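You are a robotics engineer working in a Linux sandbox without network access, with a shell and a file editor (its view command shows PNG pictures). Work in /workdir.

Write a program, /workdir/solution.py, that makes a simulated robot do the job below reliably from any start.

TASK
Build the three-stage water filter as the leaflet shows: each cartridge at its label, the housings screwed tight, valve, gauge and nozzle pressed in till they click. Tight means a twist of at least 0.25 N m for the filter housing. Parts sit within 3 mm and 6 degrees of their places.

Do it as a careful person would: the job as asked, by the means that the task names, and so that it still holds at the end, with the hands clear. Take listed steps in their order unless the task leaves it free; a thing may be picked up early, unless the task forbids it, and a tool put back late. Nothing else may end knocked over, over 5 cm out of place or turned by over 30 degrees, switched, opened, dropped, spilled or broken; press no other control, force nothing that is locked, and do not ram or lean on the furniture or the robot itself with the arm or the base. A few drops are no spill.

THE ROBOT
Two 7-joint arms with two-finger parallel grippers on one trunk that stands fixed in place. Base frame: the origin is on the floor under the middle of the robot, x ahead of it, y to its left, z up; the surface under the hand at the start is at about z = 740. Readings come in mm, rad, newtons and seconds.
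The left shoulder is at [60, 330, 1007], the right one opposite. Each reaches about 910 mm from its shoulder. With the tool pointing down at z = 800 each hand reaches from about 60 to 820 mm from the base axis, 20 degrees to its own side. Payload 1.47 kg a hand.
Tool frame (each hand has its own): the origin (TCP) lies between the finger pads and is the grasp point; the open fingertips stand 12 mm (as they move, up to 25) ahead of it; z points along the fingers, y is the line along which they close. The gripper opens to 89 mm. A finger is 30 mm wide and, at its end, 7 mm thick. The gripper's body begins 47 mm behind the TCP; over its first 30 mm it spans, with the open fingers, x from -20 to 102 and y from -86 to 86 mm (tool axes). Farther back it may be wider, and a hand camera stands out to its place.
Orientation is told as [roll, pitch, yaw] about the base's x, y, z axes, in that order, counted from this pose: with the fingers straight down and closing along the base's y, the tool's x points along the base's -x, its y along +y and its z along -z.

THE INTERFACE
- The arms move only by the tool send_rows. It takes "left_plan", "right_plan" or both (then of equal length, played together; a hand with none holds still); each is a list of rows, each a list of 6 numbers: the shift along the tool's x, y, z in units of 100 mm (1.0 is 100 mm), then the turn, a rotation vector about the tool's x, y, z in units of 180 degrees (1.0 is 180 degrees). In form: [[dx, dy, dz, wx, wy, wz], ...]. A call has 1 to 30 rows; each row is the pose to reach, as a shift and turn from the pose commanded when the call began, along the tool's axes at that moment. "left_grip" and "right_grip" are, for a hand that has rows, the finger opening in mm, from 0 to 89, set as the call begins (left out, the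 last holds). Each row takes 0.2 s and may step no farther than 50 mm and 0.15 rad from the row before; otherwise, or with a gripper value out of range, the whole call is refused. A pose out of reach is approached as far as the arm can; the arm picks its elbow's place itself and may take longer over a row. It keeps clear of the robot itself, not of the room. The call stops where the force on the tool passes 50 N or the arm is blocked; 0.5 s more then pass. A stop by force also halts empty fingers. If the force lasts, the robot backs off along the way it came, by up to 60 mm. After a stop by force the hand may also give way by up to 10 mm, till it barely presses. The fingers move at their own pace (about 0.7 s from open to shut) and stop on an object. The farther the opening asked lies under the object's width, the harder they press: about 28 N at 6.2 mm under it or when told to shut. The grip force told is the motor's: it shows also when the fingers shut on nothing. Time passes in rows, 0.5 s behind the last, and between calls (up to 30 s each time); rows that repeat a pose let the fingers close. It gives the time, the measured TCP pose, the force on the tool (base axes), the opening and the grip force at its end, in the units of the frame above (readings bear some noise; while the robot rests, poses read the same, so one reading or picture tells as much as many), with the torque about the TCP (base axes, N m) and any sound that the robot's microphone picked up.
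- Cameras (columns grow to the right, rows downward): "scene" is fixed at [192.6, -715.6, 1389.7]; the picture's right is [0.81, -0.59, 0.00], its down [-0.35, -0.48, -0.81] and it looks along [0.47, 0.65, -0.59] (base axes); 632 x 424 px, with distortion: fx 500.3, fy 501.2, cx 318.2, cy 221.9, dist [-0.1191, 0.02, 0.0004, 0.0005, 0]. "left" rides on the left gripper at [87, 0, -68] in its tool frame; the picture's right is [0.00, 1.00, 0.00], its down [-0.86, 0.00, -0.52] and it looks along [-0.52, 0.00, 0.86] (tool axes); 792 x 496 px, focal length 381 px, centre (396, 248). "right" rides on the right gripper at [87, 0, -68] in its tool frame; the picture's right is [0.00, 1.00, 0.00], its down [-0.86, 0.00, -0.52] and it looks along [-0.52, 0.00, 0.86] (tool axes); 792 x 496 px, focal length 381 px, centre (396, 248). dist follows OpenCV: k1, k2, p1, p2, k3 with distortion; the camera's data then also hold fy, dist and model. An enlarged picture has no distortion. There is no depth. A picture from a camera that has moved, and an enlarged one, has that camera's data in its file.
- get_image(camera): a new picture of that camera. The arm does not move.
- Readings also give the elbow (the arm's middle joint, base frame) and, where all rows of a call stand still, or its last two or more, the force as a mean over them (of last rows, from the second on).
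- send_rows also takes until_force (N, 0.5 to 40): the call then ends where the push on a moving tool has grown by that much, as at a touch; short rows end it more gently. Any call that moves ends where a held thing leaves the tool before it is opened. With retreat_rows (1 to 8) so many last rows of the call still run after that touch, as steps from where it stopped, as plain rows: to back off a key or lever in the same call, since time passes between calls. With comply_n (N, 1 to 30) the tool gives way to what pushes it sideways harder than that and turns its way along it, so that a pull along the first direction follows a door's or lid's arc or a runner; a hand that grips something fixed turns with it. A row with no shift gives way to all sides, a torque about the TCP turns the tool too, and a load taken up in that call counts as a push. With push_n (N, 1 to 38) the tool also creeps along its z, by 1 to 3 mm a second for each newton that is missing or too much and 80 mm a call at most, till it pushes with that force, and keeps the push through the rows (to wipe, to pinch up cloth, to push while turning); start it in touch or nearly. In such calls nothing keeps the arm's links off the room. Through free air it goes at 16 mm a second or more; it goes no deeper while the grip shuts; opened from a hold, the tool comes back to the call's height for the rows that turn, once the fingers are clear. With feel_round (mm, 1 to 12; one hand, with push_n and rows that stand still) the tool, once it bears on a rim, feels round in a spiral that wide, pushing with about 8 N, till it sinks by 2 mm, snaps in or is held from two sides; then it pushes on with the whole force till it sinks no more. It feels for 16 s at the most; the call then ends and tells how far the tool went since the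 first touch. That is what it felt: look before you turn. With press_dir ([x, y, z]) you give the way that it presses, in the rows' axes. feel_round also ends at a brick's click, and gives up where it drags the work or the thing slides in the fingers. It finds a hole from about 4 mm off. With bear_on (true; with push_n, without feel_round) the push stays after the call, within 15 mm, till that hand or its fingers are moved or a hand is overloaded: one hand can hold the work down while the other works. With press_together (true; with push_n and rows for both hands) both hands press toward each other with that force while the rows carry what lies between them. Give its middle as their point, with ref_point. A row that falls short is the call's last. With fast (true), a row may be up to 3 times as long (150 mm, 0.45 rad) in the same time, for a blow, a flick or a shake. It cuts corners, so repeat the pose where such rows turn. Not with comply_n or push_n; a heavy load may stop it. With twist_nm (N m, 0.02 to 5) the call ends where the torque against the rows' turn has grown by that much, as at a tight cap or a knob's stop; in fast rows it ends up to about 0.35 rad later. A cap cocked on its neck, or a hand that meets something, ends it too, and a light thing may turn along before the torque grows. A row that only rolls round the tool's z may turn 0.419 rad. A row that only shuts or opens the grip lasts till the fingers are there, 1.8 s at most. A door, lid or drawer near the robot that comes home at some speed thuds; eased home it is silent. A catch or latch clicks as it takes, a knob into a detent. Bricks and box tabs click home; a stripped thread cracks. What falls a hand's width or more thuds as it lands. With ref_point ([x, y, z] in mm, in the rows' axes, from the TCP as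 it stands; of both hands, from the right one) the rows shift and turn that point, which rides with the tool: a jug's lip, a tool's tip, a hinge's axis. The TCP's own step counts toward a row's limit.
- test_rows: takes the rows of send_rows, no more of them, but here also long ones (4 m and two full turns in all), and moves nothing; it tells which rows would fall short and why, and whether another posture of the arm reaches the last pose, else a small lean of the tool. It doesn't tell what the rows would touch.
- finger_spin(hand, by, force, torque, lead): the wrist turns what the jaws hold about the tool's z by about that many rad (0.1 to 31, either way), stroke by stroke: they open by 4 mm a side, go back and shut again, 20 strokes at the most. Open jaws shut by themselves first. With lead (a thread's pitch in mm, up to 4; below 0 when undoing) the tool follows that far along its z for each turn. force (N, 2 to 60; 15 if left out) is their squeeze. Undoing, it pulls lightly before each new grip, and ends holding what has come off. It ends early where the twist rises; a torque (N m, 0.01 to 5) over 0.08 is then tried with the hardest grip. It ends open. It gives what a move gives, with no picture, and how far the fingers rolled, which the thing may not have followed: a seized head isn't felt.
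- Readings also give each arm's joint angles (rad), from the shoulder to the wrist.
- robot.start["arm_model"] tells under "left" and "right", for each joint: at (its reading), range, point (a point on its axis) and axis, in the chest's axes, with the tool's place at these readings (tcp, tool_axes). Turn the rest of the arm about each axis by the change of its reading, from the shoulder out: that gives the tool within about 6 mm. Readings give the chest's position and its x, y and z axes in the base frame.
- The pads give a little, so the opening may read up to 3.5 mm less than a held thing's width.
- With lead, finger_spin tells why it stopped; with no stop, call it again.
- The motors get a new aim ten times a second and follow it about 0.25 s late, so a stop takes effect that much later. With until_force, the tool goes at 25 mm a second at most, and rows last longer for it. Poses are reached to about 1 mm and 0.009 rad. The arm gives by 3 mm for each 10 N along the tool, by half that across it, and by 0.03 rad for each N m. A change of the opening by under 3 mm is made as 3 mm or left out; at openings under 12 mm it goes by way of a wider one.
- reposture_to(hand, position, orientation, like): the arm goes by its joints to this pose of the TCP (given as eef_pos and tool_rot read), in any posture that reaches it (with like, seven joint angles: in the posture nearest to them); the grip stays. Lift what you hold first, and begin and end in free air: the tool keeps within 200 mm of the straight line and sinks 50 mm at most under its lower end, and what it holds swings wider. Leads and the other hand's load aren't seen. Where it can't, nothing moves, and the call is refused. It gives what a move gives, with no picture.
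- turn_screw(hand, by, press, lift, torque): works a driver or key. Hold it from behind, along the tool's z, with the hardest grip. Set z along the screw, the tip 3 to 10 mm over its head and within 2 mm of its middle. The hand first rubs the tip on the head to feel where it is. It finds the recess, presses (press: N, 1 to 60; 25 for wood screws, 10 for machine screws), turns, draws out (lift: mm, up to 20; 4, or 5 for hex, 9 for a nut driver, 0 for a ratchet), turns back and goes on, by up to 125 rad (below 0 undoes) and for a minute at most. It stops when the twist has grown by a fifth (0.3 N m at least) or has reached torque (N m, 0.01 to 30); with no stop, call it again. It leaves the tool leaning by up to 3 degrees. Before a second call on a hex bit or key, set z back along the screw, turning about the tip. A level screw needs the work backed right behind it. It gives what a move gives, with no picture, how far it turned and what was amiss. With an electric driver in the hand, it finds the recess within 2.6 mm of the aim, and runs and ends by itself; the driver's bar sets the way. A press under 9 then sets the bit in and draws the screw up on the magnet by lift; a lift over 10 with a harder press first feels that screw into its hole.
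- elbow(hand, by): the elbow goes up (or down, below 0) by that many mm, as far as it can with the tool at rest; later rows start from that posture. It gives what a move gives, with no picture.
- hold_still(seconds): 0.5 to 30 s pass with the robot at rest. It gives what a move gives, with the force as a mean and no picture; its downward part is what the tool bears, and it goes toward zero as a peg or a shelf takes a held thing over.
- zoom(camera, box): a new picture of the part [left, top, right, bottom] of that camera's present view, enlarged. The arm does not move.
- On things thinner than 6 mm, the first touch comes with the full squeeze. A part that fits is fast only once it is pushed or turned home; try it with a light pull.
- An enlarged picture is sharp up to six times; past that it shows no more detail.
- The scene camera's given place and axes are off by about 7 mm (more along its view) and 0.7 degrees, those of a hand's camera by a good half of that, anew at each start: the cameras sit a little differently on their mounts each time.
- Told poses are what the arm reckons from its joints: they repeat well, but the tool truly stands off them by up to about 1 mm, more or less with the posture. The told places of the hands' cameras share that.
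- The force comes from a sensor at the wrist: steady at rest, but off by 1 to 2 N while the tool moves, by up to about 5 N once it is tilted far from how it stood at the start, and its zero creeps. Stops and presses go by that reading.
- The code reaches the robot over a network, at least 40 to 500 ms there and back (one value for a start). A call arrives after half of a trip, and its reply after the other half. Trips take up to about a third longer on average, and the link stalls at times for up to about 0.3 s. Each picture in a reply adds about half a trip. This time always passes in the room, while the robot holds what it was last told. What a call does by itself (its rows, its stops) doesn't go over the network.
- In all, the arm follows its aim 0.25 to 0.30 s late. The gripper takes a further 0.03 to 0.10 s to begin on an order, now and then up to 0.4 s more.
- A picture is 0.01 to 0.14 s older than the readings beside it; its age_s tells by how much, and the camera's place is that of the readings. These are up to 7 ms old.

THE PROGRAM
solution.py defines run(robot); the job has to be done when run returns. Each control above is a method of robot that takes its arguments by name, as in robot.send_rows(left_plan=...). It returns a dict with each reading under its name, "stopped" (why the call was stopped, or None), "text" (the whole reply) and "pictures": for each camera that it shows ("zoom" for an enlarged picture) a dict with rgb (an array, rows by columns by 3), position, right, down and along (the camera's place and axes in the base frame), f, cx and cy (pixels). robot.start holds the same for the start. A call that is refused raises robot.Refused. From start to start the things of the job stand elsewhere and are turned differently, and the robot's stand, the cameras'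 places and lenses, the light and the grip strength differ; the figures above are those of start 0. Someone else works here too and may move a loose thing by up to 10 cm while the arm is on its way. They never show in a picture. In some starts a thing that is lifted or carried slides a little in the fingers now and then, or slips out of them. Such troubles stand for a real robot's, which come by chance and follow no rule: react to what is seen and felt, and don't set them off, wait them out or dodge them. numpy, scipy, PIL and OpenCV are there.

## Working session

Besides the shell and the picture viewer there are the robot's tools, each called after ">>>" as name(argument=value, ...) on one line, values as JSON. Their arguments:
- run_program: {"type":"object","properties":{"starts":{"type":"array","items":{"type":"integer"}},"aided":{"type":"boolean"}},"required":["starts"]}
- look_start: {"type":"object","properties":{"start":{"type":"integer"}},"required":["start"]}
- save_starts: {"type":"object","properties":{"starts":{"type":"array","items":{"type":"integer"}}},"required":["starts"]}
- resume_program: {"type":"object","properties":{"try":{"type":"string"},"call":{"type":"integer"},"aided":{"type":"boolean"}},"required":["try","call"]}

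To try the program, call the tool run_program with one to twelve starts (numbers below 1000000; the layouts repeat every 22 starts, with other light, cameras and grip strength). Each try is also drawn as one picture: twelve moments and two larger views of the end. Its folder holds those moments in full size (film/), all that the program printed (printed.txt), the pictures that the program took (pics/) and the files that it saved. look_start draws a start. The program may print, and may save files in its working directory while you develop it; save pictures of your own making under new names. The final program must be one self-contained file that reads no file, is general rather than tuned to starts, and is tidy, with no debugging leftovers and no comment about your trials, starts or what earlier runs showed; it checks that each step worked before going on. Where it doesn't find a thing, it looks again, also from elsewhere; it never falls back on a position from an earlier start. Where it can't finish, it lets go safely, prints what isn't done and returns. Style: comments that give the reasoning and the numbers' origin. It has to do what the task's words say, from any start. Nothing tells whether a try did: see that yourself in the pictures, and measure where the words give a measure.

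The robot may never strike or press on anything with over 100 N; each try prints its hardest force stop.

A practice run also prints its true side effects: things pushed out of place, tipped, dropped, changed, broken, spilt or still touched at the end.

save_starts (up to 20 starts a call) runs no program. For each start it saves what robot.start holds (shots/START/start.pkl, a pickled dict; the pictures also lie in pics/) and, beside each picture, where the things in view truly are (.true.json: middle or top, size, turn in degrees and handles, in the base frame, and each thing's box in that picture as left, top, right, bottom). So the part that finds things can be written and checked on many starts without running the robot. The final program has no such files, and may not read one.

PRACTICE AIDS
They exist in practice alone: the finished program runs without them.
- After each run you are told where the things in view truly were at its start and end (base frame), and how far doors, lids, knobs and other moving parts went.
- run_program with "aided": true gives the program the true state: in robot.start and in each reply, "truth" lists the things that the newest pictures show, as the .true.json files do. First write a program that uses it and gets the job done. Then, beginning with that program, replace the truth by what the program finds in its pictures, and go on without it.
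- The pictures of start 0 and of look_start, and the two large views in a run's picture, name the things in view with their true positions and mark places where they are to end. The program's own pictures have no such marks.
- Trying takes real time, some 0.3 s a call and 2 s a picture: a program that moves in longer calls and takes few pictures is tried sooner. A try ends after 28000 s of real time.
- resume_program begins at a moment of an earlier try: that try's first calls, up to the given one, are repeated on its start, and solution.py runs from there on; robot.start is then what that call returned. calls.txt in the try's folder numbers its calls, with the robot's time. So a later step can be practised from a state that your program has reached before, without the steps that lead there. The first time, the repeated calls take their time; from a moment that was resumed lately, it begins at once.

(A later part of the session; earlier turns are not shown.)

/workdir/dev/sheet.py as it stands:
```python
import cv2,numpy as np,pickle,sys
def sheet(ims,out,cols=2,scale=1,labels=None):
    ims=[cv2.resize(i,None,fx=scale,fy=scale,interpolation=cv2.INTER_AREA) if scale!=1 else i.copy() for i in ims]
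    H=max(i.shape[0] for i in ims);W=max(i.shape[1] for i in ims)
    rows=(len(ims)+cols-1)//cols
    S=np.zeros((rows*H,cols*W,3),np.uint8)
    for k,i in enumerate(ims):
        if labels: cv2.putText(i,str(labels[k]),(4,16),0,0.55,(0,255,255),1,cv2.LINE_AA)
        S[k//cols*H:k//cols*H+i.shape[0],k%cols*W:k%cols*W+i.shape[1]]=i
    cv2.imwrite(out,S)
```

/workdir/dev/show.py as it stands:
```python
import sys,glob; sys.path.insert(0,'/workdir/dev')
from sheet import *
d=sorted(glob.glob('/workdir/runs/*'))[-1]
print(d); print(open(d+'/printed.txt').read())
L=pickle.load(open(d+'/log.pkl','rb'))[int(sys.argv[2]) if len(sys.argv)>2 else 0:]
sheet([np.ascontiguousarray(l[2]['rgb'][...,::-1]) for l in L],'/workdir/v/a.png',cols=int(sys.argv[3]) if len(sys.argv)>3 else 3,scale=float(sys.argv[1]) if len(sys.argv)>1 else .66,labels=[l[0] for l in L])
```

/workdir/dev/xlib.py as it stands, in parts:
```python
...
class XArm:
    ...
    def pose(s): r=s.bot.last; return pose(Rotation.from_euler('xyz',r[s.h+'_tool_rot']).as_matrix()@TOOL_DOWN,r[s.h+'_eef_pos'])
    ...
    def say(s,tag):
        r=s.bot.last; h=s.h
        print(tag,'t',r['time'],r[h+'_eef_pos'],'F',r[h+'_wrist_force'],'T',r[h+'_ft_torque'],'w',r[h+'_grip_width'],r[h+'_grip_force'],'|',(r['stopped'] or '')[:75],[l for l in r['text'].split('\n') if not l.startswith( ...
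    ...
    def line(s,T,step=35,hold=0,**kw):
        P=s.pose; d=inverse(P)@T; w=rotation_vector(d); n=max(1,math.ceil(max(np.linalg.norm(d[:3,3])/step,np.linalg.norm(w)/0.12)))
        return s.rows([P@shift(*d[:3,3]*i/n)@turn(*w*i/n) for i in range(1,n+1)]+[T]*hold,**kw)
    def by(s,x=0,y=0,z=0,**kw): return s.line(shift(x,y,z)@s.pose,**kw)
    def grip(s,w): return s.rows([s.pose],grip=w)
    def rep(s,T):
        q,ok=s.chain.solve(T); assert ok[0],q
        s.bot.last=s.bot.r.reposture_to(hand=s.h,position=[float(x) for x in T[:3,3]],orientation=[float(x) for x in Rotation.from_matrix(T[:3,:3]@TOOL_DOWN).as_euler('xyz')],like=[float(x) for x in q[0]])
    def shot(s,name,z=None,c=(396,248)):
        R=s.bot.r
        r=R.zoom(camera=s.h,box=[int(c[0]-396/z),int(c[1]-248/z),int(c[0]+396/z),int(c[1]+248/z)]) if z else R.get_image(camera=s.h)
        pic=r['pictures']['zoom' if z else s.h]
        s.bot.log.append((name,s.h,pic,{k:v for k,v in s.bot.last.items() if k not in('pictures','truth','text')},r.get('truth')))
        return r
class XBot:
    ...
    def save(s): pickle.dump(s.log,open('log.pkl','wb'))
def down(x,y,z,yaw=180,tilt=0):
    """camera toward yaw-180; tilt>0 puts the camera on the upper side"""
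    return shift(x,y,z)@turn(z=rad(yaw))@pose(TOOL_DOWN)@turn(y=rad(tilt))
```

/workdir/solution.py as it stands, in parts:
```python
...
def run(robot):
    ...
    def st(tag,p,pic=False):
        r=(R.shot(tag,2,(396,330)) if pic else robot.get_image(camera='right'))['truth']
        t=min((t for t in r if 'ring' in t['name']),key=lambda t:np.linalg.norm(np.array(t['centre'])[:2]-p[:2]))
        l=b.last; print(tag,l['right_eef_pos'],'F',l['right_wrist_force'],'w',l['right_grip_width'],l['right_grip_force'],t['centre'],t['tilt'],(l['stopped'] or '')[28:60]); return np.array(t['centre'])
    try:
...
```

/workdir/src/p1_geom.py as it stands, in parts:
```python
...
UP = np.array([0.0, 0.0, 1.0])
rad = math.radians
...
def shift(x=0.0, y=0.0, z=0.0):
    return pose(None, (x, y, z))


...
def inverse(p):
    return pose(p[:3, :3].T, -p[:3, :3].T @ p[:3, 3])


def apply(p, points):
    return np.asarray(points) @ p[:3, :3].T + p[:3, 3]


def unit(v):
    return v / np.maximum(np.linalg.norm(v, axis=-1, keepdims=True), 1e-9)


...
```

View /workdir/v/a.png

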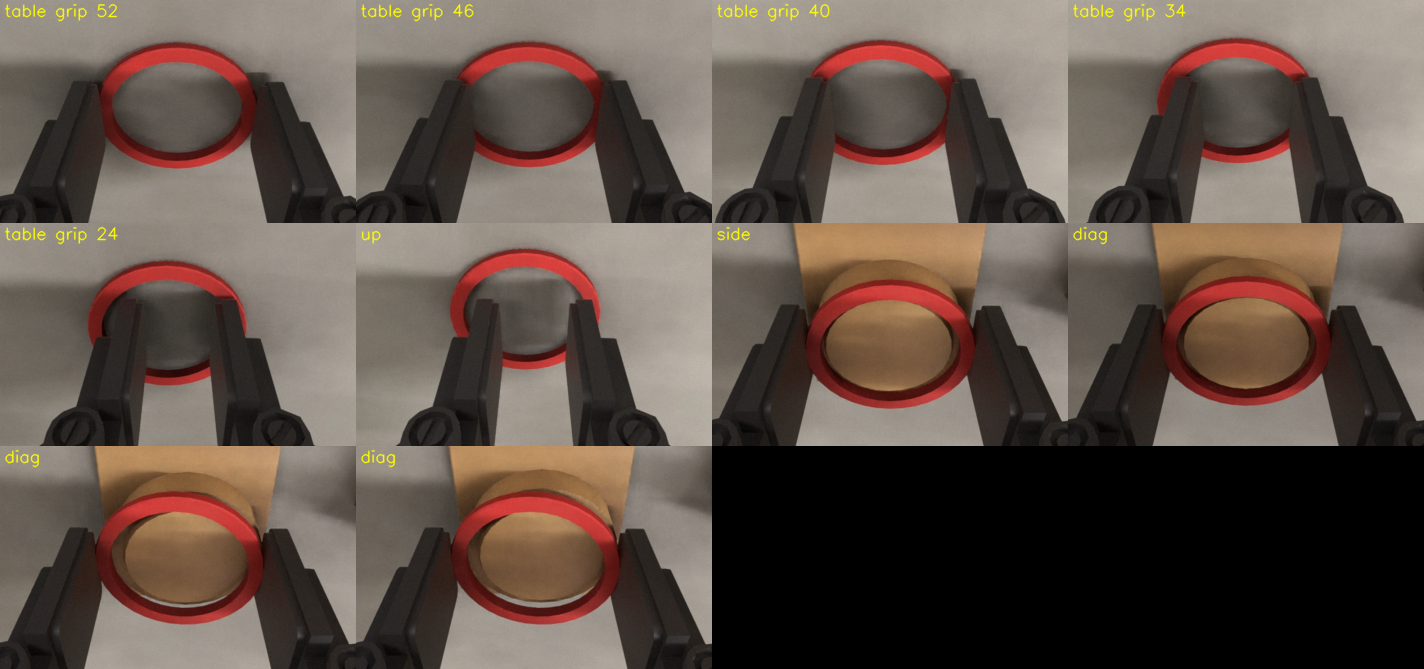

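```bash
cd /workdir && cat > dev/e4.py <<'EOF'
def tipof(w): return 12+math.sqrt(55**2-(35.5-(89-w)/2)**2)-42
def run(robot):
    b=XBot(robot); R=b.R; L=b.L
    old=R.rows
    def rows(*a,**k):
        r=old(*a,**k)
        if r['stopped'] and 'left the tool' not in r['stopped']: R.say('!!')
        return r
    R.rows=rows
    def ring(p,tag=None):
        r=(R.shot(tag,2,(396,330)) if tag else robot.get_image(camera='right'))['truth']
        t=min((t for t in r if 'ring' in t['name']),key=lambda t:np.linalg.norm(np.array(t['centre'])[:2]-p[:2]))
        h=[t for t in r if 'holder' in t['name']]
        return np.array(t['centre']),t['tilt'],h
    try:
        L.rep(down(300,450,1100))
        R.rep(down(596,-309,900,188)); h=ring(np.zeros(2))[2][0]
        V=[(25,-20,20,28,7)]*3+[(25,-20,20,22,7)]*3+[(25,-20,25,34,7)]*3
        u=np.array([math.cos(rad(8)),math.sin(rad(8)),0])
        for k,(w,a0,a1,th,m) in enumerate(V):
            a=rad(h['yaw']); post=np.array(h['centre'][:2])+(k%3-1)*90*np.array([-math.sin(a),math.cos(a)])
            R.line(down(*post,850,188),grip=68)
            c,t,hh=ring(post); h=hh[0] if hh else h
            if abs(c[2]-760)>.5 or t%180>1: print(k,'skip'); continue
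            at=lambda p,tilt: down(*p,188,tilt)@shift(z=m-tipof(56))
            R.line(at(c+30*UP,a0),step=25); R.line(at(c,a0),step=8,hold=1); R.grip(w); w0=b.last['right_grip_width']
            pivot=c-25.5*u-2*UP; P=[]
            for s in np.linspace(0,1,13)[1:]:
                q=rad(th)*s; p=pivot+25.5*(math.cos(q)*u+math.sin(q)*UP)+2*(math.cos(q)*UP-math.sin(q)*u)
                P.append(at(p,a0+(a1-a0)*s))
            split=k%3==0
            if split:
                R.rows(P); c,t,_=ring(post,'pivot'); print('   pivoted',c,t,b.last['right_grip_width'],b.last['right_grip_force'],b.last['right_wrist_force'],(b.last['stopped'] or '')[:60]); P=[]
            R.rows(P+[at(p+z*UP,a1) for z in(6,16,28)]); s1=(b.last['right_eef_pos'][2],b.last['right_grip_width'],b.last['right_grip_force'],(b.last['stopped'] or '')[11:17])
            R.by(z=40); R.line(down(*post,860,188)); R.by(x=-80); R.by(x=80)
            c,t,hh=ring(post,'held'); h=hh[0] if hh else h; rel=apply(inverse(R.pose),c); held=c[2]>800
            out=f'{k} {V[k]} stop {s1} held {held} rel {rel.round(1)} tilt {t} w {b.last["right_grip_width"]} F {b.last["right_grip_force"]}'
            if held:
                a=rad(h['yaw']); post=np.array(h['centre'][:2])+(k%3-1)*90*np.array([-math.sin(a),math.cos(a)]); top=761
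                if k>5: post=np.array([640,-30+88*(k%3-1)]); top=784
                d=(R.pose[:3,3]-c)[:2]
                R.line(down(*(post+d),850,188)); R.line(down(*(post+d),top+1.5+tipof(w),188),step=12,hold=1); R.grip(64); R.by(z=60)
                c,t,hh=ring(post); out+=f' -> {(c-np.r_[post,760 if k<6 else 772]).round(1)} {t}'
            print(out)
    finally: b.save()
EOF
cat src/p1_geom.py src/p3_kin.py dev/xlib.py dev/e4.py > solution.py
```

```text
(no output)
```

>>> run_program(starts=[0], aided=true)

```text
start 0: the program ran to its end; ended at 76 s after 50 calls; force stops 0; side effects: none; picture: runs/017_start0/film.png
truly, at the start (base frame, mm): seal ring middle [507.0, -322.0, 760.0], turned -82.0 degrees; core tube middle [540.0, -414.0, 790.0], turned -103.0 degrees; sediment cartridge middle [763.0, 261.0, 776.0], turned -169.0 degrees; seal ring middle [596.0, -309.0, 760.0], turned -82.0 degrees; core tube middle [588.0, -425.0, 790.0], turned -103.0 degrees; carbon cartridge middle [810.0, 196.0, 776.0], turned -28.0 degrees; seal ring middle [685.0, -296.0, 760.0], turned -82.0 degrees; core tube middle [637.0, -436.0, 790.0], turned -103.0 degrees; resin cartridge middle [635.0, 271.0, 776.0], turned -55.0 degrees; filter housing middle [549.0, 388.0, 767.0], turned 31.0 degrees; filter housing middle [526.0, 243.0, 787.0], turned -114.0 degrees; filter housing middle [735.0, 376.0, 767.0], turned 156.0 degrees; inlet valve middle [786.0, 50.0, 748.0], turned 143.0 degrees; pressure gauge middle [884.0, -150.0, 762.0], turned -117.0 degrees; outlet nozzle middle [886.0, -254.0, 747.0], turned -96.0 degrees; seal holder middle [596.0, -309.0, 750.0], turned -82.0 degrees
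truly, at the end (base frame, mm): seal ring middle [504.0, -321.0, 759.0], turned -76.0 degrees; core tube middle [540.0, -414.0, 790.0], turned -103.0 degrees; sediment cartridge middle [763.0, 261.0, 776.0], turned -169.0 degrees; seal ring middle [599.0, -312.0, 761.0], turned -83.0 degrees; core tube middle [588.0, -425.0, 790.0], turned -103.0 degrees; carbon cartridge middle [810.0, 196.0, 776.0], turned -28.0 degrees; seal ring middle [682.0, -278.0, 757.0], turned -132.0 degrees; core tube middle [637.0, -436.0, 790.0], turned -103.0 degrees; resin cartridge middle [635.0, 271.0, 776.0], turned -55.0 degrees; filter housing middle [549.0, 388.0, 767.0], turned 31.0 degrees; filter housing middle [526.0, 243.0, 787.0], turned -114.0 degrees; filter housing middle [735.0, 376.0, 767.0], turned 156.0 degrees; inlet valve middle [786.0, 50.0, 748.0], turned 143.0 degrees; outlet nozzle middle [886.0, -254.0, 747.0], turned -96.0 degrees; seal holder middle [604.0, -310.0, 750.0], turned -82.0 degrees; tube block middle [588.0, -425.0, 755.0], turned -103.0 degrees
   pivoted [ 506. -323.  763.] 0 24.8 11.0 [-0.4, 0.7, 4.2] 
0 (25, -20, 20, 28, 7) stop (811.0, 24.8, 0.0, 'row 3 ') held False rel [-2.9 -1.6 98.5] tilt 9 w 24.8 F 0.0
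1 (25, -20, 20, 28, 7) stop (813.6, 24.8, 0.0, 'row 15') held False rel [-3.6  1.4 99.1] tilt 8 w 24.8 F 0.1
2 (25, -20, 20, 28, 7) stop (813.0, 26.9, 7.0, '') held False rel [ -6.3 -17.4 102.3] tilt 26 w 24.8 F 0.1
3 skip
4 skip
5 skip
6 skip
7 skip
8 skip
```

```bash
cd /workdir && python3 dev/show.py 0.4 0 4 | cut -c1-200 | head -1
```

```text
/workdir/runs/017_start0
```

View /workdir/v/a.png

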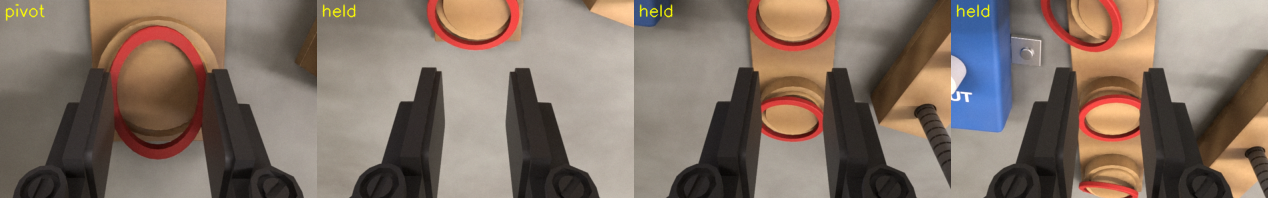

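```bash
cd /workdir && cat > dev/ringlib.py <<'EOF'
def tipof(w): return 12+math.sqrt(55**2-(35.5-(89-w)/2)**2)-42
class Rig:
    def __init__(s,robot):
        s.r=robot; s.b=XBot(robot); s.R=R=s.b.R
        old=R.rows
        def rows(*a,**k):
            r=old(*a,**k)
            if r['stopped'] and 'left the tool' not in r['stopped'] and 'asked' not in r['stopped']: R.say('!!')
            return r
        R.rows=rows
        s.b.L.rep(down(300,450,1100)); R.rep(down(596,-309,900,188)); s.ring(np.zeros(2))
    def post(s,i):
        a=rad(s.h['yaw']); return np.array(s.h['centre'][:2])+(i-1)*90*np.array([-math.sin(a),math.cos(a)])
    def ring(s,p,tag=None):
        r=(s.R.shot(tag,2,(396,330)) if tag else s.r.get_image(camera='right'))['truth']
        t=min((t for t in r if 'ring' in t['name']),key=lambda t:np.linalg.norm(np.array(t['centre'])[:2]-p[:2]))
        s.h=([t for t in r if 'holder' in t['name']] or [s.h])[0]
        return np.array(t['centre']),t['tilt']
    def state(s):
        l=s.b.last; return (l['right_eef_pos'][2],l['right_grip_width'],l['right_grip_force'],l['right_wrist_force'][2])
    def ready(s,i):
        R=s.R
        for n in range(3):
            R.line(down(*s.post(i),850,188),grip=68); c,t=s.ring(s.post(i)); d=c[:2]-s.post(i)
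            if abs(c[2]-760)<.5 and min(t,180-t)<=1: return c
            if np.linalg.norm(d)>16 or n==2: return None
            yaw=(math.degrees(math.atan2(d[1],d[0]))+90-98)%180+98
            R.line(down(*s.post(i),800,yaw),grip=89); R.line(down(*s.post(i),765,yaw),step=10); R.line(down(*s.post(i),772,yaw),grip=57); R.grip(70); R.by(z=50)
    def carry_drop(s,i,boss=False,w=27):
        R=s.R
        R.by(z=30); R.line(down(*s.post(i),860,188)); R.by(x=-80); R.by(x=80)
        c,t=s.ring(s.post(i)); rel=apply(inverse(R.pose),c); held=c[2]>800
        if not held: return f'LOST {(c[:2]-s.post(i)).round()} {t}'
        out=f'HELD rel {rel.round(1)} tilt {t} {s.state()[1:3]}'
        post,top=(np.array([640,-30+88*(i-1)]),784) if boss else (s.post(i),761)
        d=(R.pose[:3,3]-c)[:2]
        R.line(down(*(post+d),850,188)); R.line(down(*(post+d),top+1.5+tipof(w),188),step=12,hold=1); R.grip(64); R.by(z=60)
        c,t=s.ring(post); return out+f' -> {(c-np.r_[post,772 if boss else 760]).round()} {t}'
EOF
cat > dev/e4.py <<'EOF'
def run(robot):
    g=Rig(robot); R=g.R
    V=[(25,778.5,50),(25,779.3,50),(25,778.5,8),(25,777.7,50),(25,779.3,8),(25,778.5,20),(25,779.3,20)]*3
    for k,(w,z,step) in enumerate(V):
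        c=g.ready(k%3)
        if c is None: continue
        x,y=c[:2]
        R.line(down(x,y,800,188),step=25); R.line(down(x,y,z,188),step=8,hold=1); R.grip(w); s0=g.state()
        R.line(down(x,y,z+48,188),step=step)
        print(k,V[k],s0[:2],g.state(),g.carry_drop(k%3))
EOF
cat src/p1_geom.py src/p3_kin.py dev/xlib.py dev/ringlib.py dev/e4.py > solution.py
```

```text
(no output)
```

>>> run_program(starts=[44], aided=true)

```text
start 44: the program ran to its end; ended at 201 s after 143 calls; force stops 0; side effects: none; picture: runs/018_start44/film.png
truly, at the start (base frame, mm): seal ring middle [507.0, -322.0, 760.0], turned -82.0 degrees; core tube middle [540.0, -414.0, 790.0], turned -103.0 degrees; sediment cartridge middle [763.0, 261.0, 776.0], turned -169.0 degrees; seal ring middle [596.0, -309.0, 760.0], turned -82.0 degrees; core tube middle [588.0, -425.0, 790.0], turned -103.0 degrees; carbon cartridge middle [810.0, 196.0, 776.0], turned -28.0 degrees; seal ring middle [685.0, -296.0, 760.0], turned -82.0 degrees; core tube middle [637.0, -436.0, 790.0], turned -103.0 degrees; resin cartridge middle [635.0, 271.0, 776.0], turned -55.0 degrees; filter housing middle [549.0, 388.0, 767.0], turned 31.0 degrees; filter housing middle [526.0, 243.0, 787.0], turned -114.0 degrees; filter housing middle [735.0, 376.0, 767.0], turned 156.0 degrees; inlet valve middle [786.0, 50.0, 748.0], turned 143.0 degrees; pressure gauge middle [884.0, -150.0, 762.0], turned -117.0 degrees; outlet nozzle middle [886.0, -254.0, 747.0], turned -96.0 degrees; seal holder middle [596.0, -309.0, 750.0], turned -82.0 degrees
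truly, at the end (base frame, mm): seal ring middle [512.0, -328.0, 760.0], turned -95.0 degrees; core tube middle [540.0, -414.0, 790.0], turned -103.0 degrees; sediment cartridge middle [763.0, 261.0, 776.0], turned -169.0 degrees; seal ring middle [600.0, -289.0, 756.0], turned -67.0 degrees; core tube middle [588.0, -425.0, 790.0], turned -103.0 degrees; carbon cartridge middle [810.0, 196.0, 776.0], turned -28.0 degrees; seal ring middle [695.0, -313.0, 757.0], turned -85.0 degrees; core tube middle [637.0, -436.0, 790.0], turned -103.0 degrees; resin cartridge middle [635.0, 271.0, 776.0], turned -55.0 degrees; filter housing middle [549.0, 388.0, 767.0], turned 31.0 degrees; filter housing middle [526.0, 243.0, 787.0], turned -114.0 degrees; filter housing middle [735.0, 376.0, 767.0], turned 156.0 degrees; inlet valve middle [786.0, 50.0, 748.0], turned 143.0 degrees; outlet nozzle middle [886.0, -254.0, 747.0], turned -96.0 degrees; seal holder middle [602.0, -308.0, 750.0], turned -82.0 degrees; tube block middle [588.0, -425.0, 755.0], turned -103.0 degrees
0 (25, 778.5, 50) (778.9, 56.1) (826.0, 25.2, 0.1, -0.1) LOST [ 0. -0.] 0
1 (25, 779.3, 50) (779.0, 56.1) (826.9, 24.5, 0.1, -0.2) LOST [ 0. 13.] 28
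2 (25, 778.5, 8) (778.5, 56.1) (797.6, 24.5, 0.1, -0.5) LOST [  4. -11.] 24
3 (25, 777.7, 50) (777.9, 56.1) (826.0, 24.5, 0.1, 0.0) LOST [1. 1.] 0
6 (25, 779.3, 20) (778.9, 56.1) (818.0, 24.8, 0.0, -0.3) LOST [ 0. -0.] 0
9 (25, 778.5, 8) (778.6, 56.1) (798.8, 25.2, 0.2, 0.0) LOST [-0.  2.] 0
12 (25, 778.5, 20) (779.2, 56.1) (810.6, 25.2, 0.1, 0.1) LOST [-2. -9.] 20
```

```bash
cd /workdir && cat > dev/e4.py <<'EOF'
def tipof(w): return 12+math.sqrt(55**2-(35.5-(89-w)/2)**2)-42
def run(robot):
    b=XBot(robot); R=b.R; L=b.L
    def st(tag,p,pic=False):
        r=(R.shot(tag,2,(396,330)) if pic else robot.get_image(camera='right'))['truth']
        t=min((t for t in r if 'ring' in t['name']),key=lambda t:np.linalg.norm(np.array(t['centre'])[:2]-p[:2]))
        l=b.last; print(tag,l['right_eef_pos'],'F',l['right_wrist_force'],'w',l['right_grip_width'],l['right_grip_force'],t['centre'],t['tilt'],(l['stopped'] or '')[28:60]); return np.array(t['centre'])
    try:
        R.grip(62); R.line(down(400,-200,880,180)); c=st('above',np.array([400,-200]))
        x,y=c[:2]
        R.line(down(x,y,790,180)); R.line(down(x,y,740+tipof(56),180),step=8,hold=1); st('down',c)
        for w in (53,48,43):
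            R.line(down(x,y,739.6+tipof(w+3),180),step=1); R.grip(w); st(f'table grip {w}',c,w!=48)
        R.grip(62); R.by(z=60); c=st('above',c); x,y=c[:2]
        for w in(8,0):
            R.line(down(x,y+22.3,790,180),grip=22); R.line(down(x,y+22.3,740.2+tipof(11),180),step=8,hold=1); st('wall down',c)
            R.grip(w); st('wall grip',c,True)
            R.by(z=12,step=3); st('up',c,True); R.by(z=60); R.by(x=80); R.by(x=-80); c=st('moved',c,True)
            R.line(down(x,y+22.3,741+tipof(11),180),step=15); R.grip(20); R.by(z=60); c=st('put',c); x,y=c[:2]
    finally: b.save()
EOF
cat src/p1_geom.py src/p3_kin.py dev/xlib.py dev/e4.py > solution.py
```

```text
(no output)
```

>>> resume_program(try="013_start0", call=47, aided=true)

```text
start 0: the program ran to its end; ended at 125 s after 48 calls; force stops 0; side effects: none; picture: runs/019_start0/film.png
truly, at the start (base frame, mm): seal ring middle [507.0, -322.0, 760.0], turned -82.0 degrees; core tube middle [540.0, -414.0, 790.0], turned -103.0 degrees; sediment cartridge middle [763.0, 261.0, 776.0], turned -169.0 degrees; seal ring middle [596.0, -309.0, 760.0], turned -82.0 degrees; core tube middle [588.0, -425.0, 790.0], turned -103.0 degrees; carbon cartridge middle [810.0, 196.0, 776.0], turned -28.0 degrees; seal ring middle [685.0, -296.0, 760.0], turned -82.0 degrees; core tube middle [637.0, -436.0, 790.0], turned -103.0 degrees; resin cartridge middle [635.0, 271.0, 776.0], turned -55.0 degrees; filter housing middle [549.0, 388.0, 767.0], turned 31.0 degrees; filter housing middle [526.0, 243.0, 787.0], turned -114.0 degrees; filter housing middle [735.0, 376.0, 767.0], turned 156.0 degrees; inlet valve middle [786.0, 50.0, 748.0], turned 143.0 degrees; pressure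 gauge middle [884.0, -150.0, 762.0], turned -117.0 degrees; outlet nozzle middle [886.0, -254.0, 747.0], turned -96.0 degrees; seal holder middle [596.0, -309.0, 750.0], turned -82.0 degrees
truly, at the end (base frame, mm): seal ring middle [508.0, -322.0, 760.0], turned -82.0 degrees; core tube middle [540.0, -414.0, 790.0], turned -103.0 degrees; sediment cartridge middle [763.0, 261.0, 776.0], turned -169.0 degrees; seal ring middle [402.0, -200.0, 742.0], turned -74.0 degrees; core tube middle [588.0, -425.0, 790.0], turned -103.0 degrees; carbon cartridge middle [810.0, 196.0, 776.0], turned -28.0 degrees; seal ring middle [686.0, -285.0, 759.0], turned -85.0 degrees; core tube middle [637.0, -436.0, 790.0], turned -103.0 degrees; filter housing middle [735.0, 376.0, 767.0], turned 156.0 degrees; inlet valve middle [786.0, 50.0, 748.0], turned 143.0 degrees; pressure gauge middle [884.0, -150.0, 762.0], turned -117.0 degrees; outlet nozzle middle [886.0, -254.0, 747.0], turned -96.0 degrees; seal holder middle [597.0, -309.0, 750.0], turned -83.0 degrees; tube block middle [588.0, -425.0, 755.0], turned -103.0 degrees; fitting block middle [775.0, -150.0, 751.0], turned 180.0 degrees
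above [400.2, -199.1, 879.9] F [0.1, 0.5, -0.5] w 61.9 0.1 [400.0, -200.0, 742.0] 0 
down [400.1, -200.2, 761.9] F [0.1, 0.5, -0.4] w 61.9 0.1 [400.0, -200.0, 742.0] 0 
table grip 53 [400.2, -200.0, 761.9] F [0.7, 0.9, 1.8] w 53.5 0.7 [400.0, -200.0, 742.0] 0 
table grip 48 [399.2, -200.0, 762.5] F [0.1, -0.5, 4.5] w 48.3 0.4 [400.0, -200.0, 742.0] 0 
table grip 43 [400.1, -199.8, 763.3] F [-0.2, -0.1, 5.3] w 43.0 1.0 [400.0, -200.0, 742.0] 0 
above [399.9, -199.8, 821.6] F [0.3, 0.5, -0.6] w 61.9 0.1 [400.0, -200.0, 742.0] 0 
wall down [399.4, -178.3, 764.7] F [0.4, 0.1, 0.1] w 22.0 0.1 [400.0, -200.0, 742.0] 0 
wall grip [399.4, -178.2, 764.7] F [0.3, 0.5, -0.4] w 9.1 17.8 [401.0, -201.0, 742.0] 0 
up [399.6, -178.3, 777.0] F [0.3, 0.7, -0.8] w 9.1 17.5 [401.0, -201.0, 754.0] 0 
moved [399.5, -178.1, 837.4] F [0.3, 0.3, -0.7] w 9.1 17.7 [401.0, -201.0, 814.0] 0 
put [399.0, -177.8, 825.5] F [0.1, 0.3, -0.6] w 19.6 0.0 [401.0, -200.0, 742.0] 0 
wall down [401.8, -178.4, 765.4] F [0.5, 0.4, -0.5] w 22.4 0.1 [401.0, -200.0, 742.0] 0 
wall grip [401.8, -178.3, 765.6] F [0.3, 0.5, -0.5] w 8.8 27.3 [402.0, -201.0, 742.0] 0 
up [401.4, -178.3, 777.4] F [0.4, 0.4, -0.5] w 8.8 27.7 [402.0, -201.0, 754.0] 0 
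moved [400.7, -178.4, 837.2] F [0.2, 0.3, -0.7] w 8.8 28.0 [402.0, -201.0, 814.0] 0 
put [401.1, -177.2, 827.0] F [0.4, 0.6, -0.3] w 19.9 0.2 [402.0, -200.0, 742.0] 0
```

```bash
cd /workdir && python3 dev/show.py 0.4 0 4 | cut -c1-200 | head -3
```

```text
/workdir/runs/019_start0
above [400.2, -199.1, 879.9] F [0.1, 0.5, -0.5] w 61.9 0.1 [400.0, -200.0, 742.0] 0 
down [400.1, -200.2, 761.9] F [0.1, 0.5, -0.4] w 61.9 0.1 [400.0, -200.0, 742.0] 0 
```

View /workdir/v/a.png

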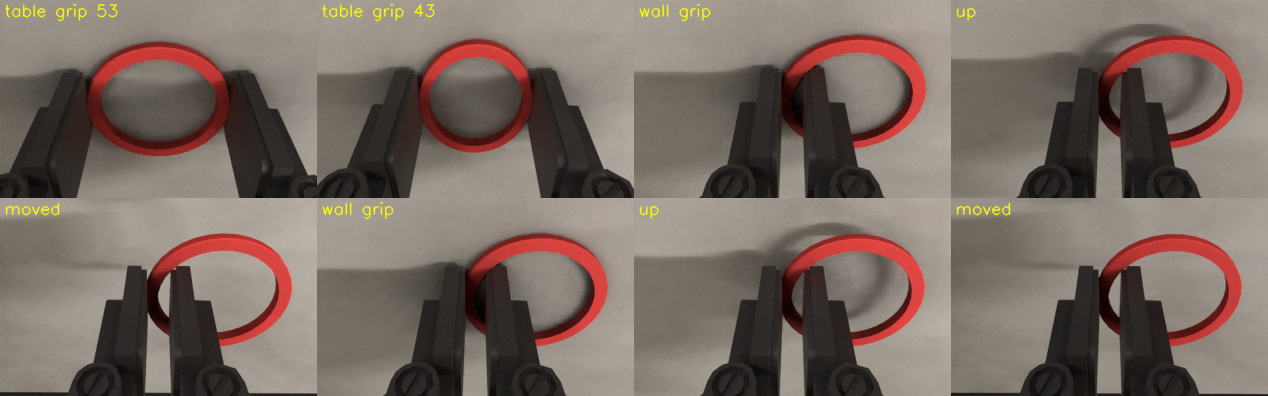

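```bash
cd /workdir && cat > dev/e4.py <<'EOF'
def run(robot):
    g=Rig(robot); R=g.R
    V=[(45,776.8,7),(45,777.8,7),(45,776,7),(45,777,9),(47,777,7),(45,777,6),(45,777,7),(45,777,7),(45,777,7)]
    try:
      for k,(w,z,d) in enumerate(V):
        i=k%3; c=g.ready(i)
        if c is None: continue
        x,y=c[:2]; v=down(0,0,0,188)[:3,1]
        R.line(down(x,y,800,188),step=25,grip=66); R.line(down(x,y,z,188),step=8,hold=1); R.grip(w); s0=g.state()
        top=761.6+tipof(w)
        R.line(down(x,y,top,188),step=1.5); s1=g.state()
        if g.b.last['stopped']: R.line(down(x,y,top,188),step=1.5)
        p=np.r_[g.post(i),0]+d*v
        R.line(down(p[0],p[1],top,188),step=2); s2=g.state(); R.grip(72); R.by(z=50,grip=20)
        c,t=g.ring(g.post(i),'cocked' if k<4 else None); off=c[:2]-g.post(i)
        out=f'{k} {V[k]} {s1} {s2} cocked {off.round()} z {c[2]} tilt {t}'
        if t>2:
            e=np.r_[unit(off),0]; yaw=(math.degrees(math.atan2(e[1],e[0]))+90-98)%180+98
            p=c-23.6*math.cos(rad(t))*e
            R.line(down(p[0],p[1],805,yaw),step=25); R.line(down(p[0],p[1],761.3+tipof(9),yaw),step=5,hold=1); R.grip(0); s3=g.state()
            R.by(z=12,step=3); R.by(z=60); R.by(x=-80); R.by(x=80)
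            c,t=g.ring(g.post(i),'held' if k<4 else None); rel=apply(inverse(R.pose),c); out+=f' grip {s3} rel {rel.round(1)} tilt {t} {g.state()[1]}'
            if c[2]>800:
                post,top=(np.array([640,-30+88*(i-1)]),784) if k>5 else (g.post(i),761)
                dd=(R.pose[:3,3]-c)[:2]
                R.line(down(*(post+dd),850,yaw)); R.line(down(*(post+dd),top+12+tipof(9),yaw),step=15); R.line(down(*(post+dd),top+tipof(9),yaw),step=3,until_force=3); R.grip(20); R.by(z=60)
                c,t=g.ring(post); out+=f' -> {(c-np.r_[post,772 if k>5 else 760]).round()} {t}'
        print(out)
    finally: g.b.save()
EOF
cat src/p1_geom.py src/p3_kin.py dev/xlib.py dev/ringlib.py dev/e4.py > solution.py
```

```text
(no output)
```

>>> run_program(starts=[44,0], aided=true)

```text
start 44: the program ran to its end; ended at 268 s after 185 calls; force stops 0; side effects: none; picture: runs/020_start44/film.png
truly, at the start (base frame, mm): seal ring middle [507.0, -322.0, 760.0], turned -82.0 degrees; core tube middle [540.0, -414.0, 790.0], turned -103.0 degrees; sediment cartridge middle [763.0, 261.0, 776.0], turned -169.0 degrees; seal ring middle [596.0, -309.0, 760.0], turned -82.0 degrees; core tube middle [588.0, -425.0, 790.0], turned -103.0 degrees; carbon cartridge middle [810.0, 196.0, 776.0], turned -28.0 degrees; seal ring middle [685.0, -296.0, 760.0], turned -82.0 degrees; core tube middle [637.0, -436.0, 790.0], turned -103.0 degrees; resin cartridge middle [635.0, 271.0, 776.0], turned -55.0 degrees; filter housing middle [549.0, 388.0, 767.0], turned 31.0 degrees; filter housing middle [526.0, 243.0, 787.0], turned -114.0 degrees; filter housing middle [735.0, 376.0, 767.0], turned 156.0 degrees; inlet valve middle [786.0, 50.0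, 748.0], turned 143.0 degrees; pressure gauge middle [884.0, -150.0, 762.0], turned -117.0 degrees; outlet nozzle middle [886.0, -254.0, 747.0], turned -96.0 degrees; seal holder middle [596.0, -309.0, 750.0], turned -82.0 degrees
truly, at the end (base frame, mm): seal ring middle [640.0, -117.0, 772.0], turned -96.0 degrees; core tube middle [540.0, -414.0, 790.0], turned -103.0 degrees; sediment cartridge middle [763.0, 261.0, 776.0], turned -169.0 degrees; seal ring middle [598.0, -312.0, 761.0], turned -84.0 degrees; core tube middle [588.0, -425.0, 790.0], turned -103.0 degrees; carbon cartridge middle [810.0, 196.0, 776.0], turned -28.0 degrees; seal ring middle [640.0, 58.0, 772.0], turned -79.0 degrees; core tube middle [637.0, -436.0, 790.0], turned -103.0 degrees; resin cartridge middle [635.0, 271.0, 776.0], turned -55.0 degrees; filter housing middle [549.0, 388.0, 767.0], turned 31.0 degrees; filter housing middle [526.0, 243.0, 787.0], turned -114.0 degrees; filter housing middle [735.0, 376.0, 767.0], turned 156.0 degrees; inlet valve middle [786.0, 50.0, 748.0], turned 143.0 degrees; pressure gauge middle [884.0, -150.0, 762.0], turned -117.0 degrees; outlet nozzle middle [886.0, -254.0, 747.0], turned -96.0 degrees; fitting block middle [775.0, -150.0, 751.0], turned 180.0 degrees
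0 (45, 776.8, 7) (780.8, 45.2, 0.9, 0.9) (784.8, 44.9, 0.2, 2.1) cocked [-0. -2.] z 760.0 tilt 0
1 (45, 777.8, 7) (784.3, 44.9, 0.1, 0.1) (785.3, 44.9, 0.0, 0.1) cocked [-2.  7.] z 760.0 tilt 12 grip (785.9, 9.9, 28.2, -0.2) rel [  1.3 -23.4  24.3] tilt 11 9.9 -> [ 0. -2.  0.] 0
2 (45, 776, 7) (780.5, 45.6, 0.0, 0.1) (786.2, 45.6, 0.2, 2.7) cocked [-0.  2.] z 761.0 tilt 3 grip (786.3, 0.0, 22.4, 0.2) rel [  0.3 -23.5  98.3] tilt 0 0.0
3 (45, 777, 9) (785.6, 45.2, 0.1, 0.6) (785.5, 45.2, 0.0, 0.3) cocked [  1. -13.] z 759.0 tilt 30 grip (786.5, 10.5, 28.4, -0.1) rel [ 0.  19.3 27.3] tilt 28 10.5 -> [ 1. -1.  0.] 0
4 (47, 777, 7) (781.3, 46.9, 0.9, 0.5) (785.1, 46.9, 0.0, 0.4) cocked [  1. -11.] z 759.0 tilt 29 grip (785.6, 10.5, 27.6, 0.3) rel [ 0.5 20.5 25.3] tilt 24 10.5 -> [0. 3. 1.] 4
5 (45, 777, 6) (782.5, 45.2, 0.9, 0.8) (784.7, 44.9, 0.1, 0.1) cocked [ 1. -1.] z 760.0 tilt 0
6 (45, 777, 7) (781.8, 45.2, 1.1, 0.4) (784.6, 44.5, 0.0, 0.2) cocked [  1. -12.] z 759.0 tilt 28 grip (785.6, 9.9, 28.0, 0.4) rel [ 0.7 20.  25.7] tilt 28 9.9 -> [0. 1. 0.] 0
8 (45, 777, 7) (784.6, 44.9, 0.1, 0.9) (784.6, 44.9, 0.0, 0.3) cocked [  2. -11.] z 759.0 tilt 28 grip (786.3, 10.5, 28.0, 0.1) rel [ 0.  20.  26.4] tilt 28 10.5 -> [0. 0. 0.] 0

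start 0: the program ran to its end; ended at 273 s after 193 calls; force stops 0; side effects: trio seal is still touched; picture: runs/020_start0/film.png
truly, at the start (base frame, mm): seal ring middle [507.0, -322.0, 760.0], turned -82.0 degrees; core tube middle [540.0, -414.0, 790.0], turned -103.0 degrees; sediment cartridge middle [763.0, 261.0, 776.0], turned -169.0 degrees; seal ring middle [596.0, -309.0, 760.0], turned -82.0 degrees; core tube middle [588.0, -425.0, 790.0], turned -103.0 degrees; carbon cartridge middle [810.0, 196.0, 776.0], turned -28.0 degrees; seal ring middle [685.0, -296.0, 760.0], turned -82.0 degrees; core tube middle [637.0, -436.0, 790.0], turned -103.0 degrees; resin cartridge middle [635.0, 271.0, 776.0], turned -55.0 degrees; filter housing middle [549.0, 388.0, 767.0], turned 31.0 degrees; filter housing middle [526.0, 243.0, 787.0], turned -114.0 degrees; filter housing middle [735.0, 376.0, 767.0], turned 156.0 degrees; inlet valve middle [786.0, 50.0, 748.0], turned 143.0 degrees; pressure gauge middle [884.0, -150.0, 762.0], turned -117.0 degrees; outlet nozzle middle [886.0, -254.0, 747.0], turned -96.0 degrees; seal holder middle [596.0, -309.0, 750.0], turned -82.0 degrees
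truly, at the end (base frame, mm): seal ring middle [519.0, -347.0, 758.0], turned -58.0 degrees; core tube middle [540.0, -414.0, 790.0], turned -103.0 degrees; sediment cartridge middle [763.0, 261.0, 776.0], turned -169.0 degrees; seal ring middle [694.0, -330.0, 849.0], turned -83.0 degrees; core tube middle [588.0, -425.0, 790.0], turned -103.0 degrees; carbon cartridge middle [810.0, 196.0, 776.0], turned -28.0 degrees; seal ring middle [692.0, -302.0, 760.0], turned -73.0 degrees; core tube middle [637.0, -437.0, 790.0], turned -103.0 degrees; resin cartridge middle [635.0, 271.0, 776.0], turned -55.0 degrees; filter housing middle [549.0, 388.0, 767.0], turned 31.0 degrees; filter housing middle [526.0, 243.0, 787.0], turned -114.0 degrees; filter housing middle [735.0, 376.0, 767.0], turned 156.0 degrees; inlet valve middle [786.0, 50.0, 748.0], turned 143.0 degrees; outlet nozzle middle [886.0, -254.0, 747.0], turned -96.0 degrees; seal holder middle [603.0, -322.0, 750.0], turned -82.0 degrees; tube block middle [588.0, -425.0, 755.0], turned -103.0 degrees
0 (45, 776.8, 7) (781.0, 51.4, 13.6, -0.1) (785.5, 54.2, 26.8, 0.9) cocked [ 5. -0.] z 761.0 tilt 7 grip (786.5, 10.1, 28.2, 0.0) rel [-0.4 23.1 24.8] tilt 7 10.1 -> [1. 1. 0.] 0
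1 (45, 777.8, 7) (783.6, 45.5, 0.7, -0.2) (784.9, 45.1, 0.7, 1.9) cocked [-1. -1.] z 760.0 tilt 0
2 (45, 776, 7) (781.8, 45.1, 0.0, -0.4) (785.2, 44.8, 0.0, -0.2) cocked [-1.  8.] z 761.0 tilt 12 grip (786.5, 10.1, 27.7, -0.5) rel [  0.2 -22.4  24.9] tilt 10 10.1 -> [ 0. -2.  0.] 0
3 (45, 777, 9) (782.6, 49.3, 11.6, -0.7) (784.7, 45.8, 0.0, -0.6) cocked [ -0. -14.] z 758.0 tilt 27 grip (786.3, 10.1, 27.8, -0.2) rel [-0.3 21.3 28.5] tilt 27 10.1 -> [1. 1. 0.] 0
4 (47, 777, 7) (783.8, 47.2, 0.9, -0.1) (784.8, 46.9, 0.1, -0.5) cocked [ 3. -8.] z 823.0 tilt 19 grip (786.6, 44.4, 27.8, -0.3) rel [ 2.7  5.8 10.9] tilt 19 44.4 -> [-1.  0. 74.] 19
5 (45, 777, 6) (781.1, 49.3, 15.3, -1.0) (785.4, 43.8, 1.2, 1.4) cocked [-3.  2.] z 761.0 tilt 5 grip (786.4, 43.8, 27.7, -0.3) rel [  0.3 -23.9  98. ] tilt 5 43.8
6 (45, 777, 7) (780.9, 44.8, 0.8, -0.4) (785.3, 44.8, 0.7, -0.5) cocked [  5. -11.] z 825.0 tilt 23 grip (786.0, 43.0, 28.3, -0.3) rel [2.3 4.8 9.3] tilt 23 43.0 -> [ 1.  0. 87.] 24
8 (45, 777, 7) (784.0, 44.1, 0.1, 0.0) (784.9, 44.1, 0.1, -0.1) cocked [-0.  7.] z 760.0 tilt 13 grip (786.7, 42.7, 27.8, -0.6) rel [  1.4 -22.4  98. ] tilt 13 43.0
```

```bash
cd /workdir && python3 dev/show.py 0.4 0 4 | cut -c1-200 | head -1
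```

```text
/workdir/runs/020_start44
```

View /workdir/v/a.png

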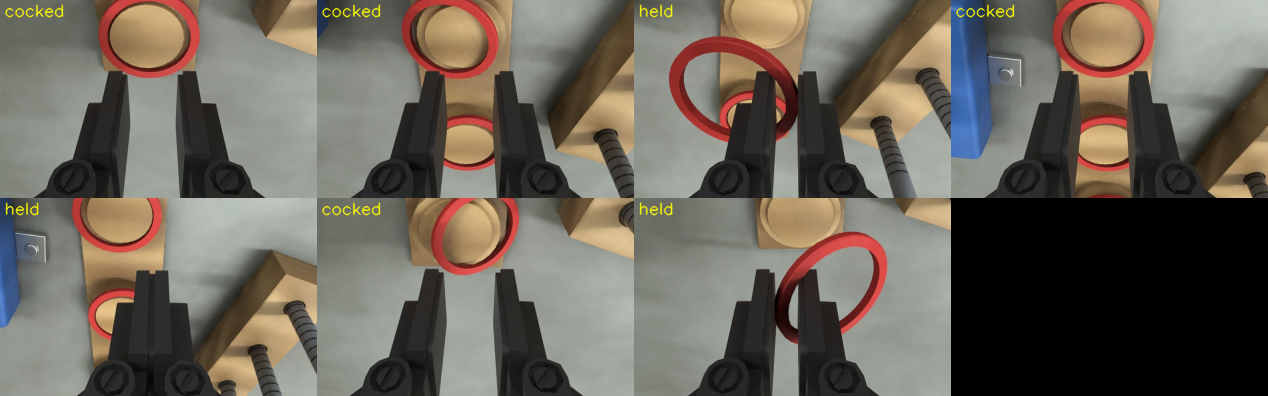

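```bash
cd /workdir && python3 - <<'EOF'
s=open('dev/e4.py').read()
s=s.replace("R.grip(72); R.by(z=50,grip=20)","R.grip(76); R.by(z=50)").replace("R.line(down(p[0],p[1],805,yaw),step=25);","R.line(down(p[0],p[1],805,yaw),step=15,grip=20);")
s=s.replace("V=[(45,776.8,7),(45,777.8,7),(45,776,7),(45,777,9),(47,777,7),(45,777,6),(45,777,7),(45,777,7),(45,777,7)]","V=[(45,777.3,7),(47,777.3,7),(45,777.3,8),(45,777.3,9),(47,777.3,8),(45,777.3,6),(45,777.3,7),(45,777.3,7),(45,777.3,7)]")
s=s.replace("{s1} {s2} cocked","{s1[:2]} {s2[:2]} cocked").replace("grip {s3}","grip {s3[:2]}")
open('dev/e4.py','w').write(s)
EOF
cat src/p1_geom.py src/p3_kin.py dev/xlib.py dev/ringlib.py dev/e4.py > solution.py
```

```text
(no output)
```

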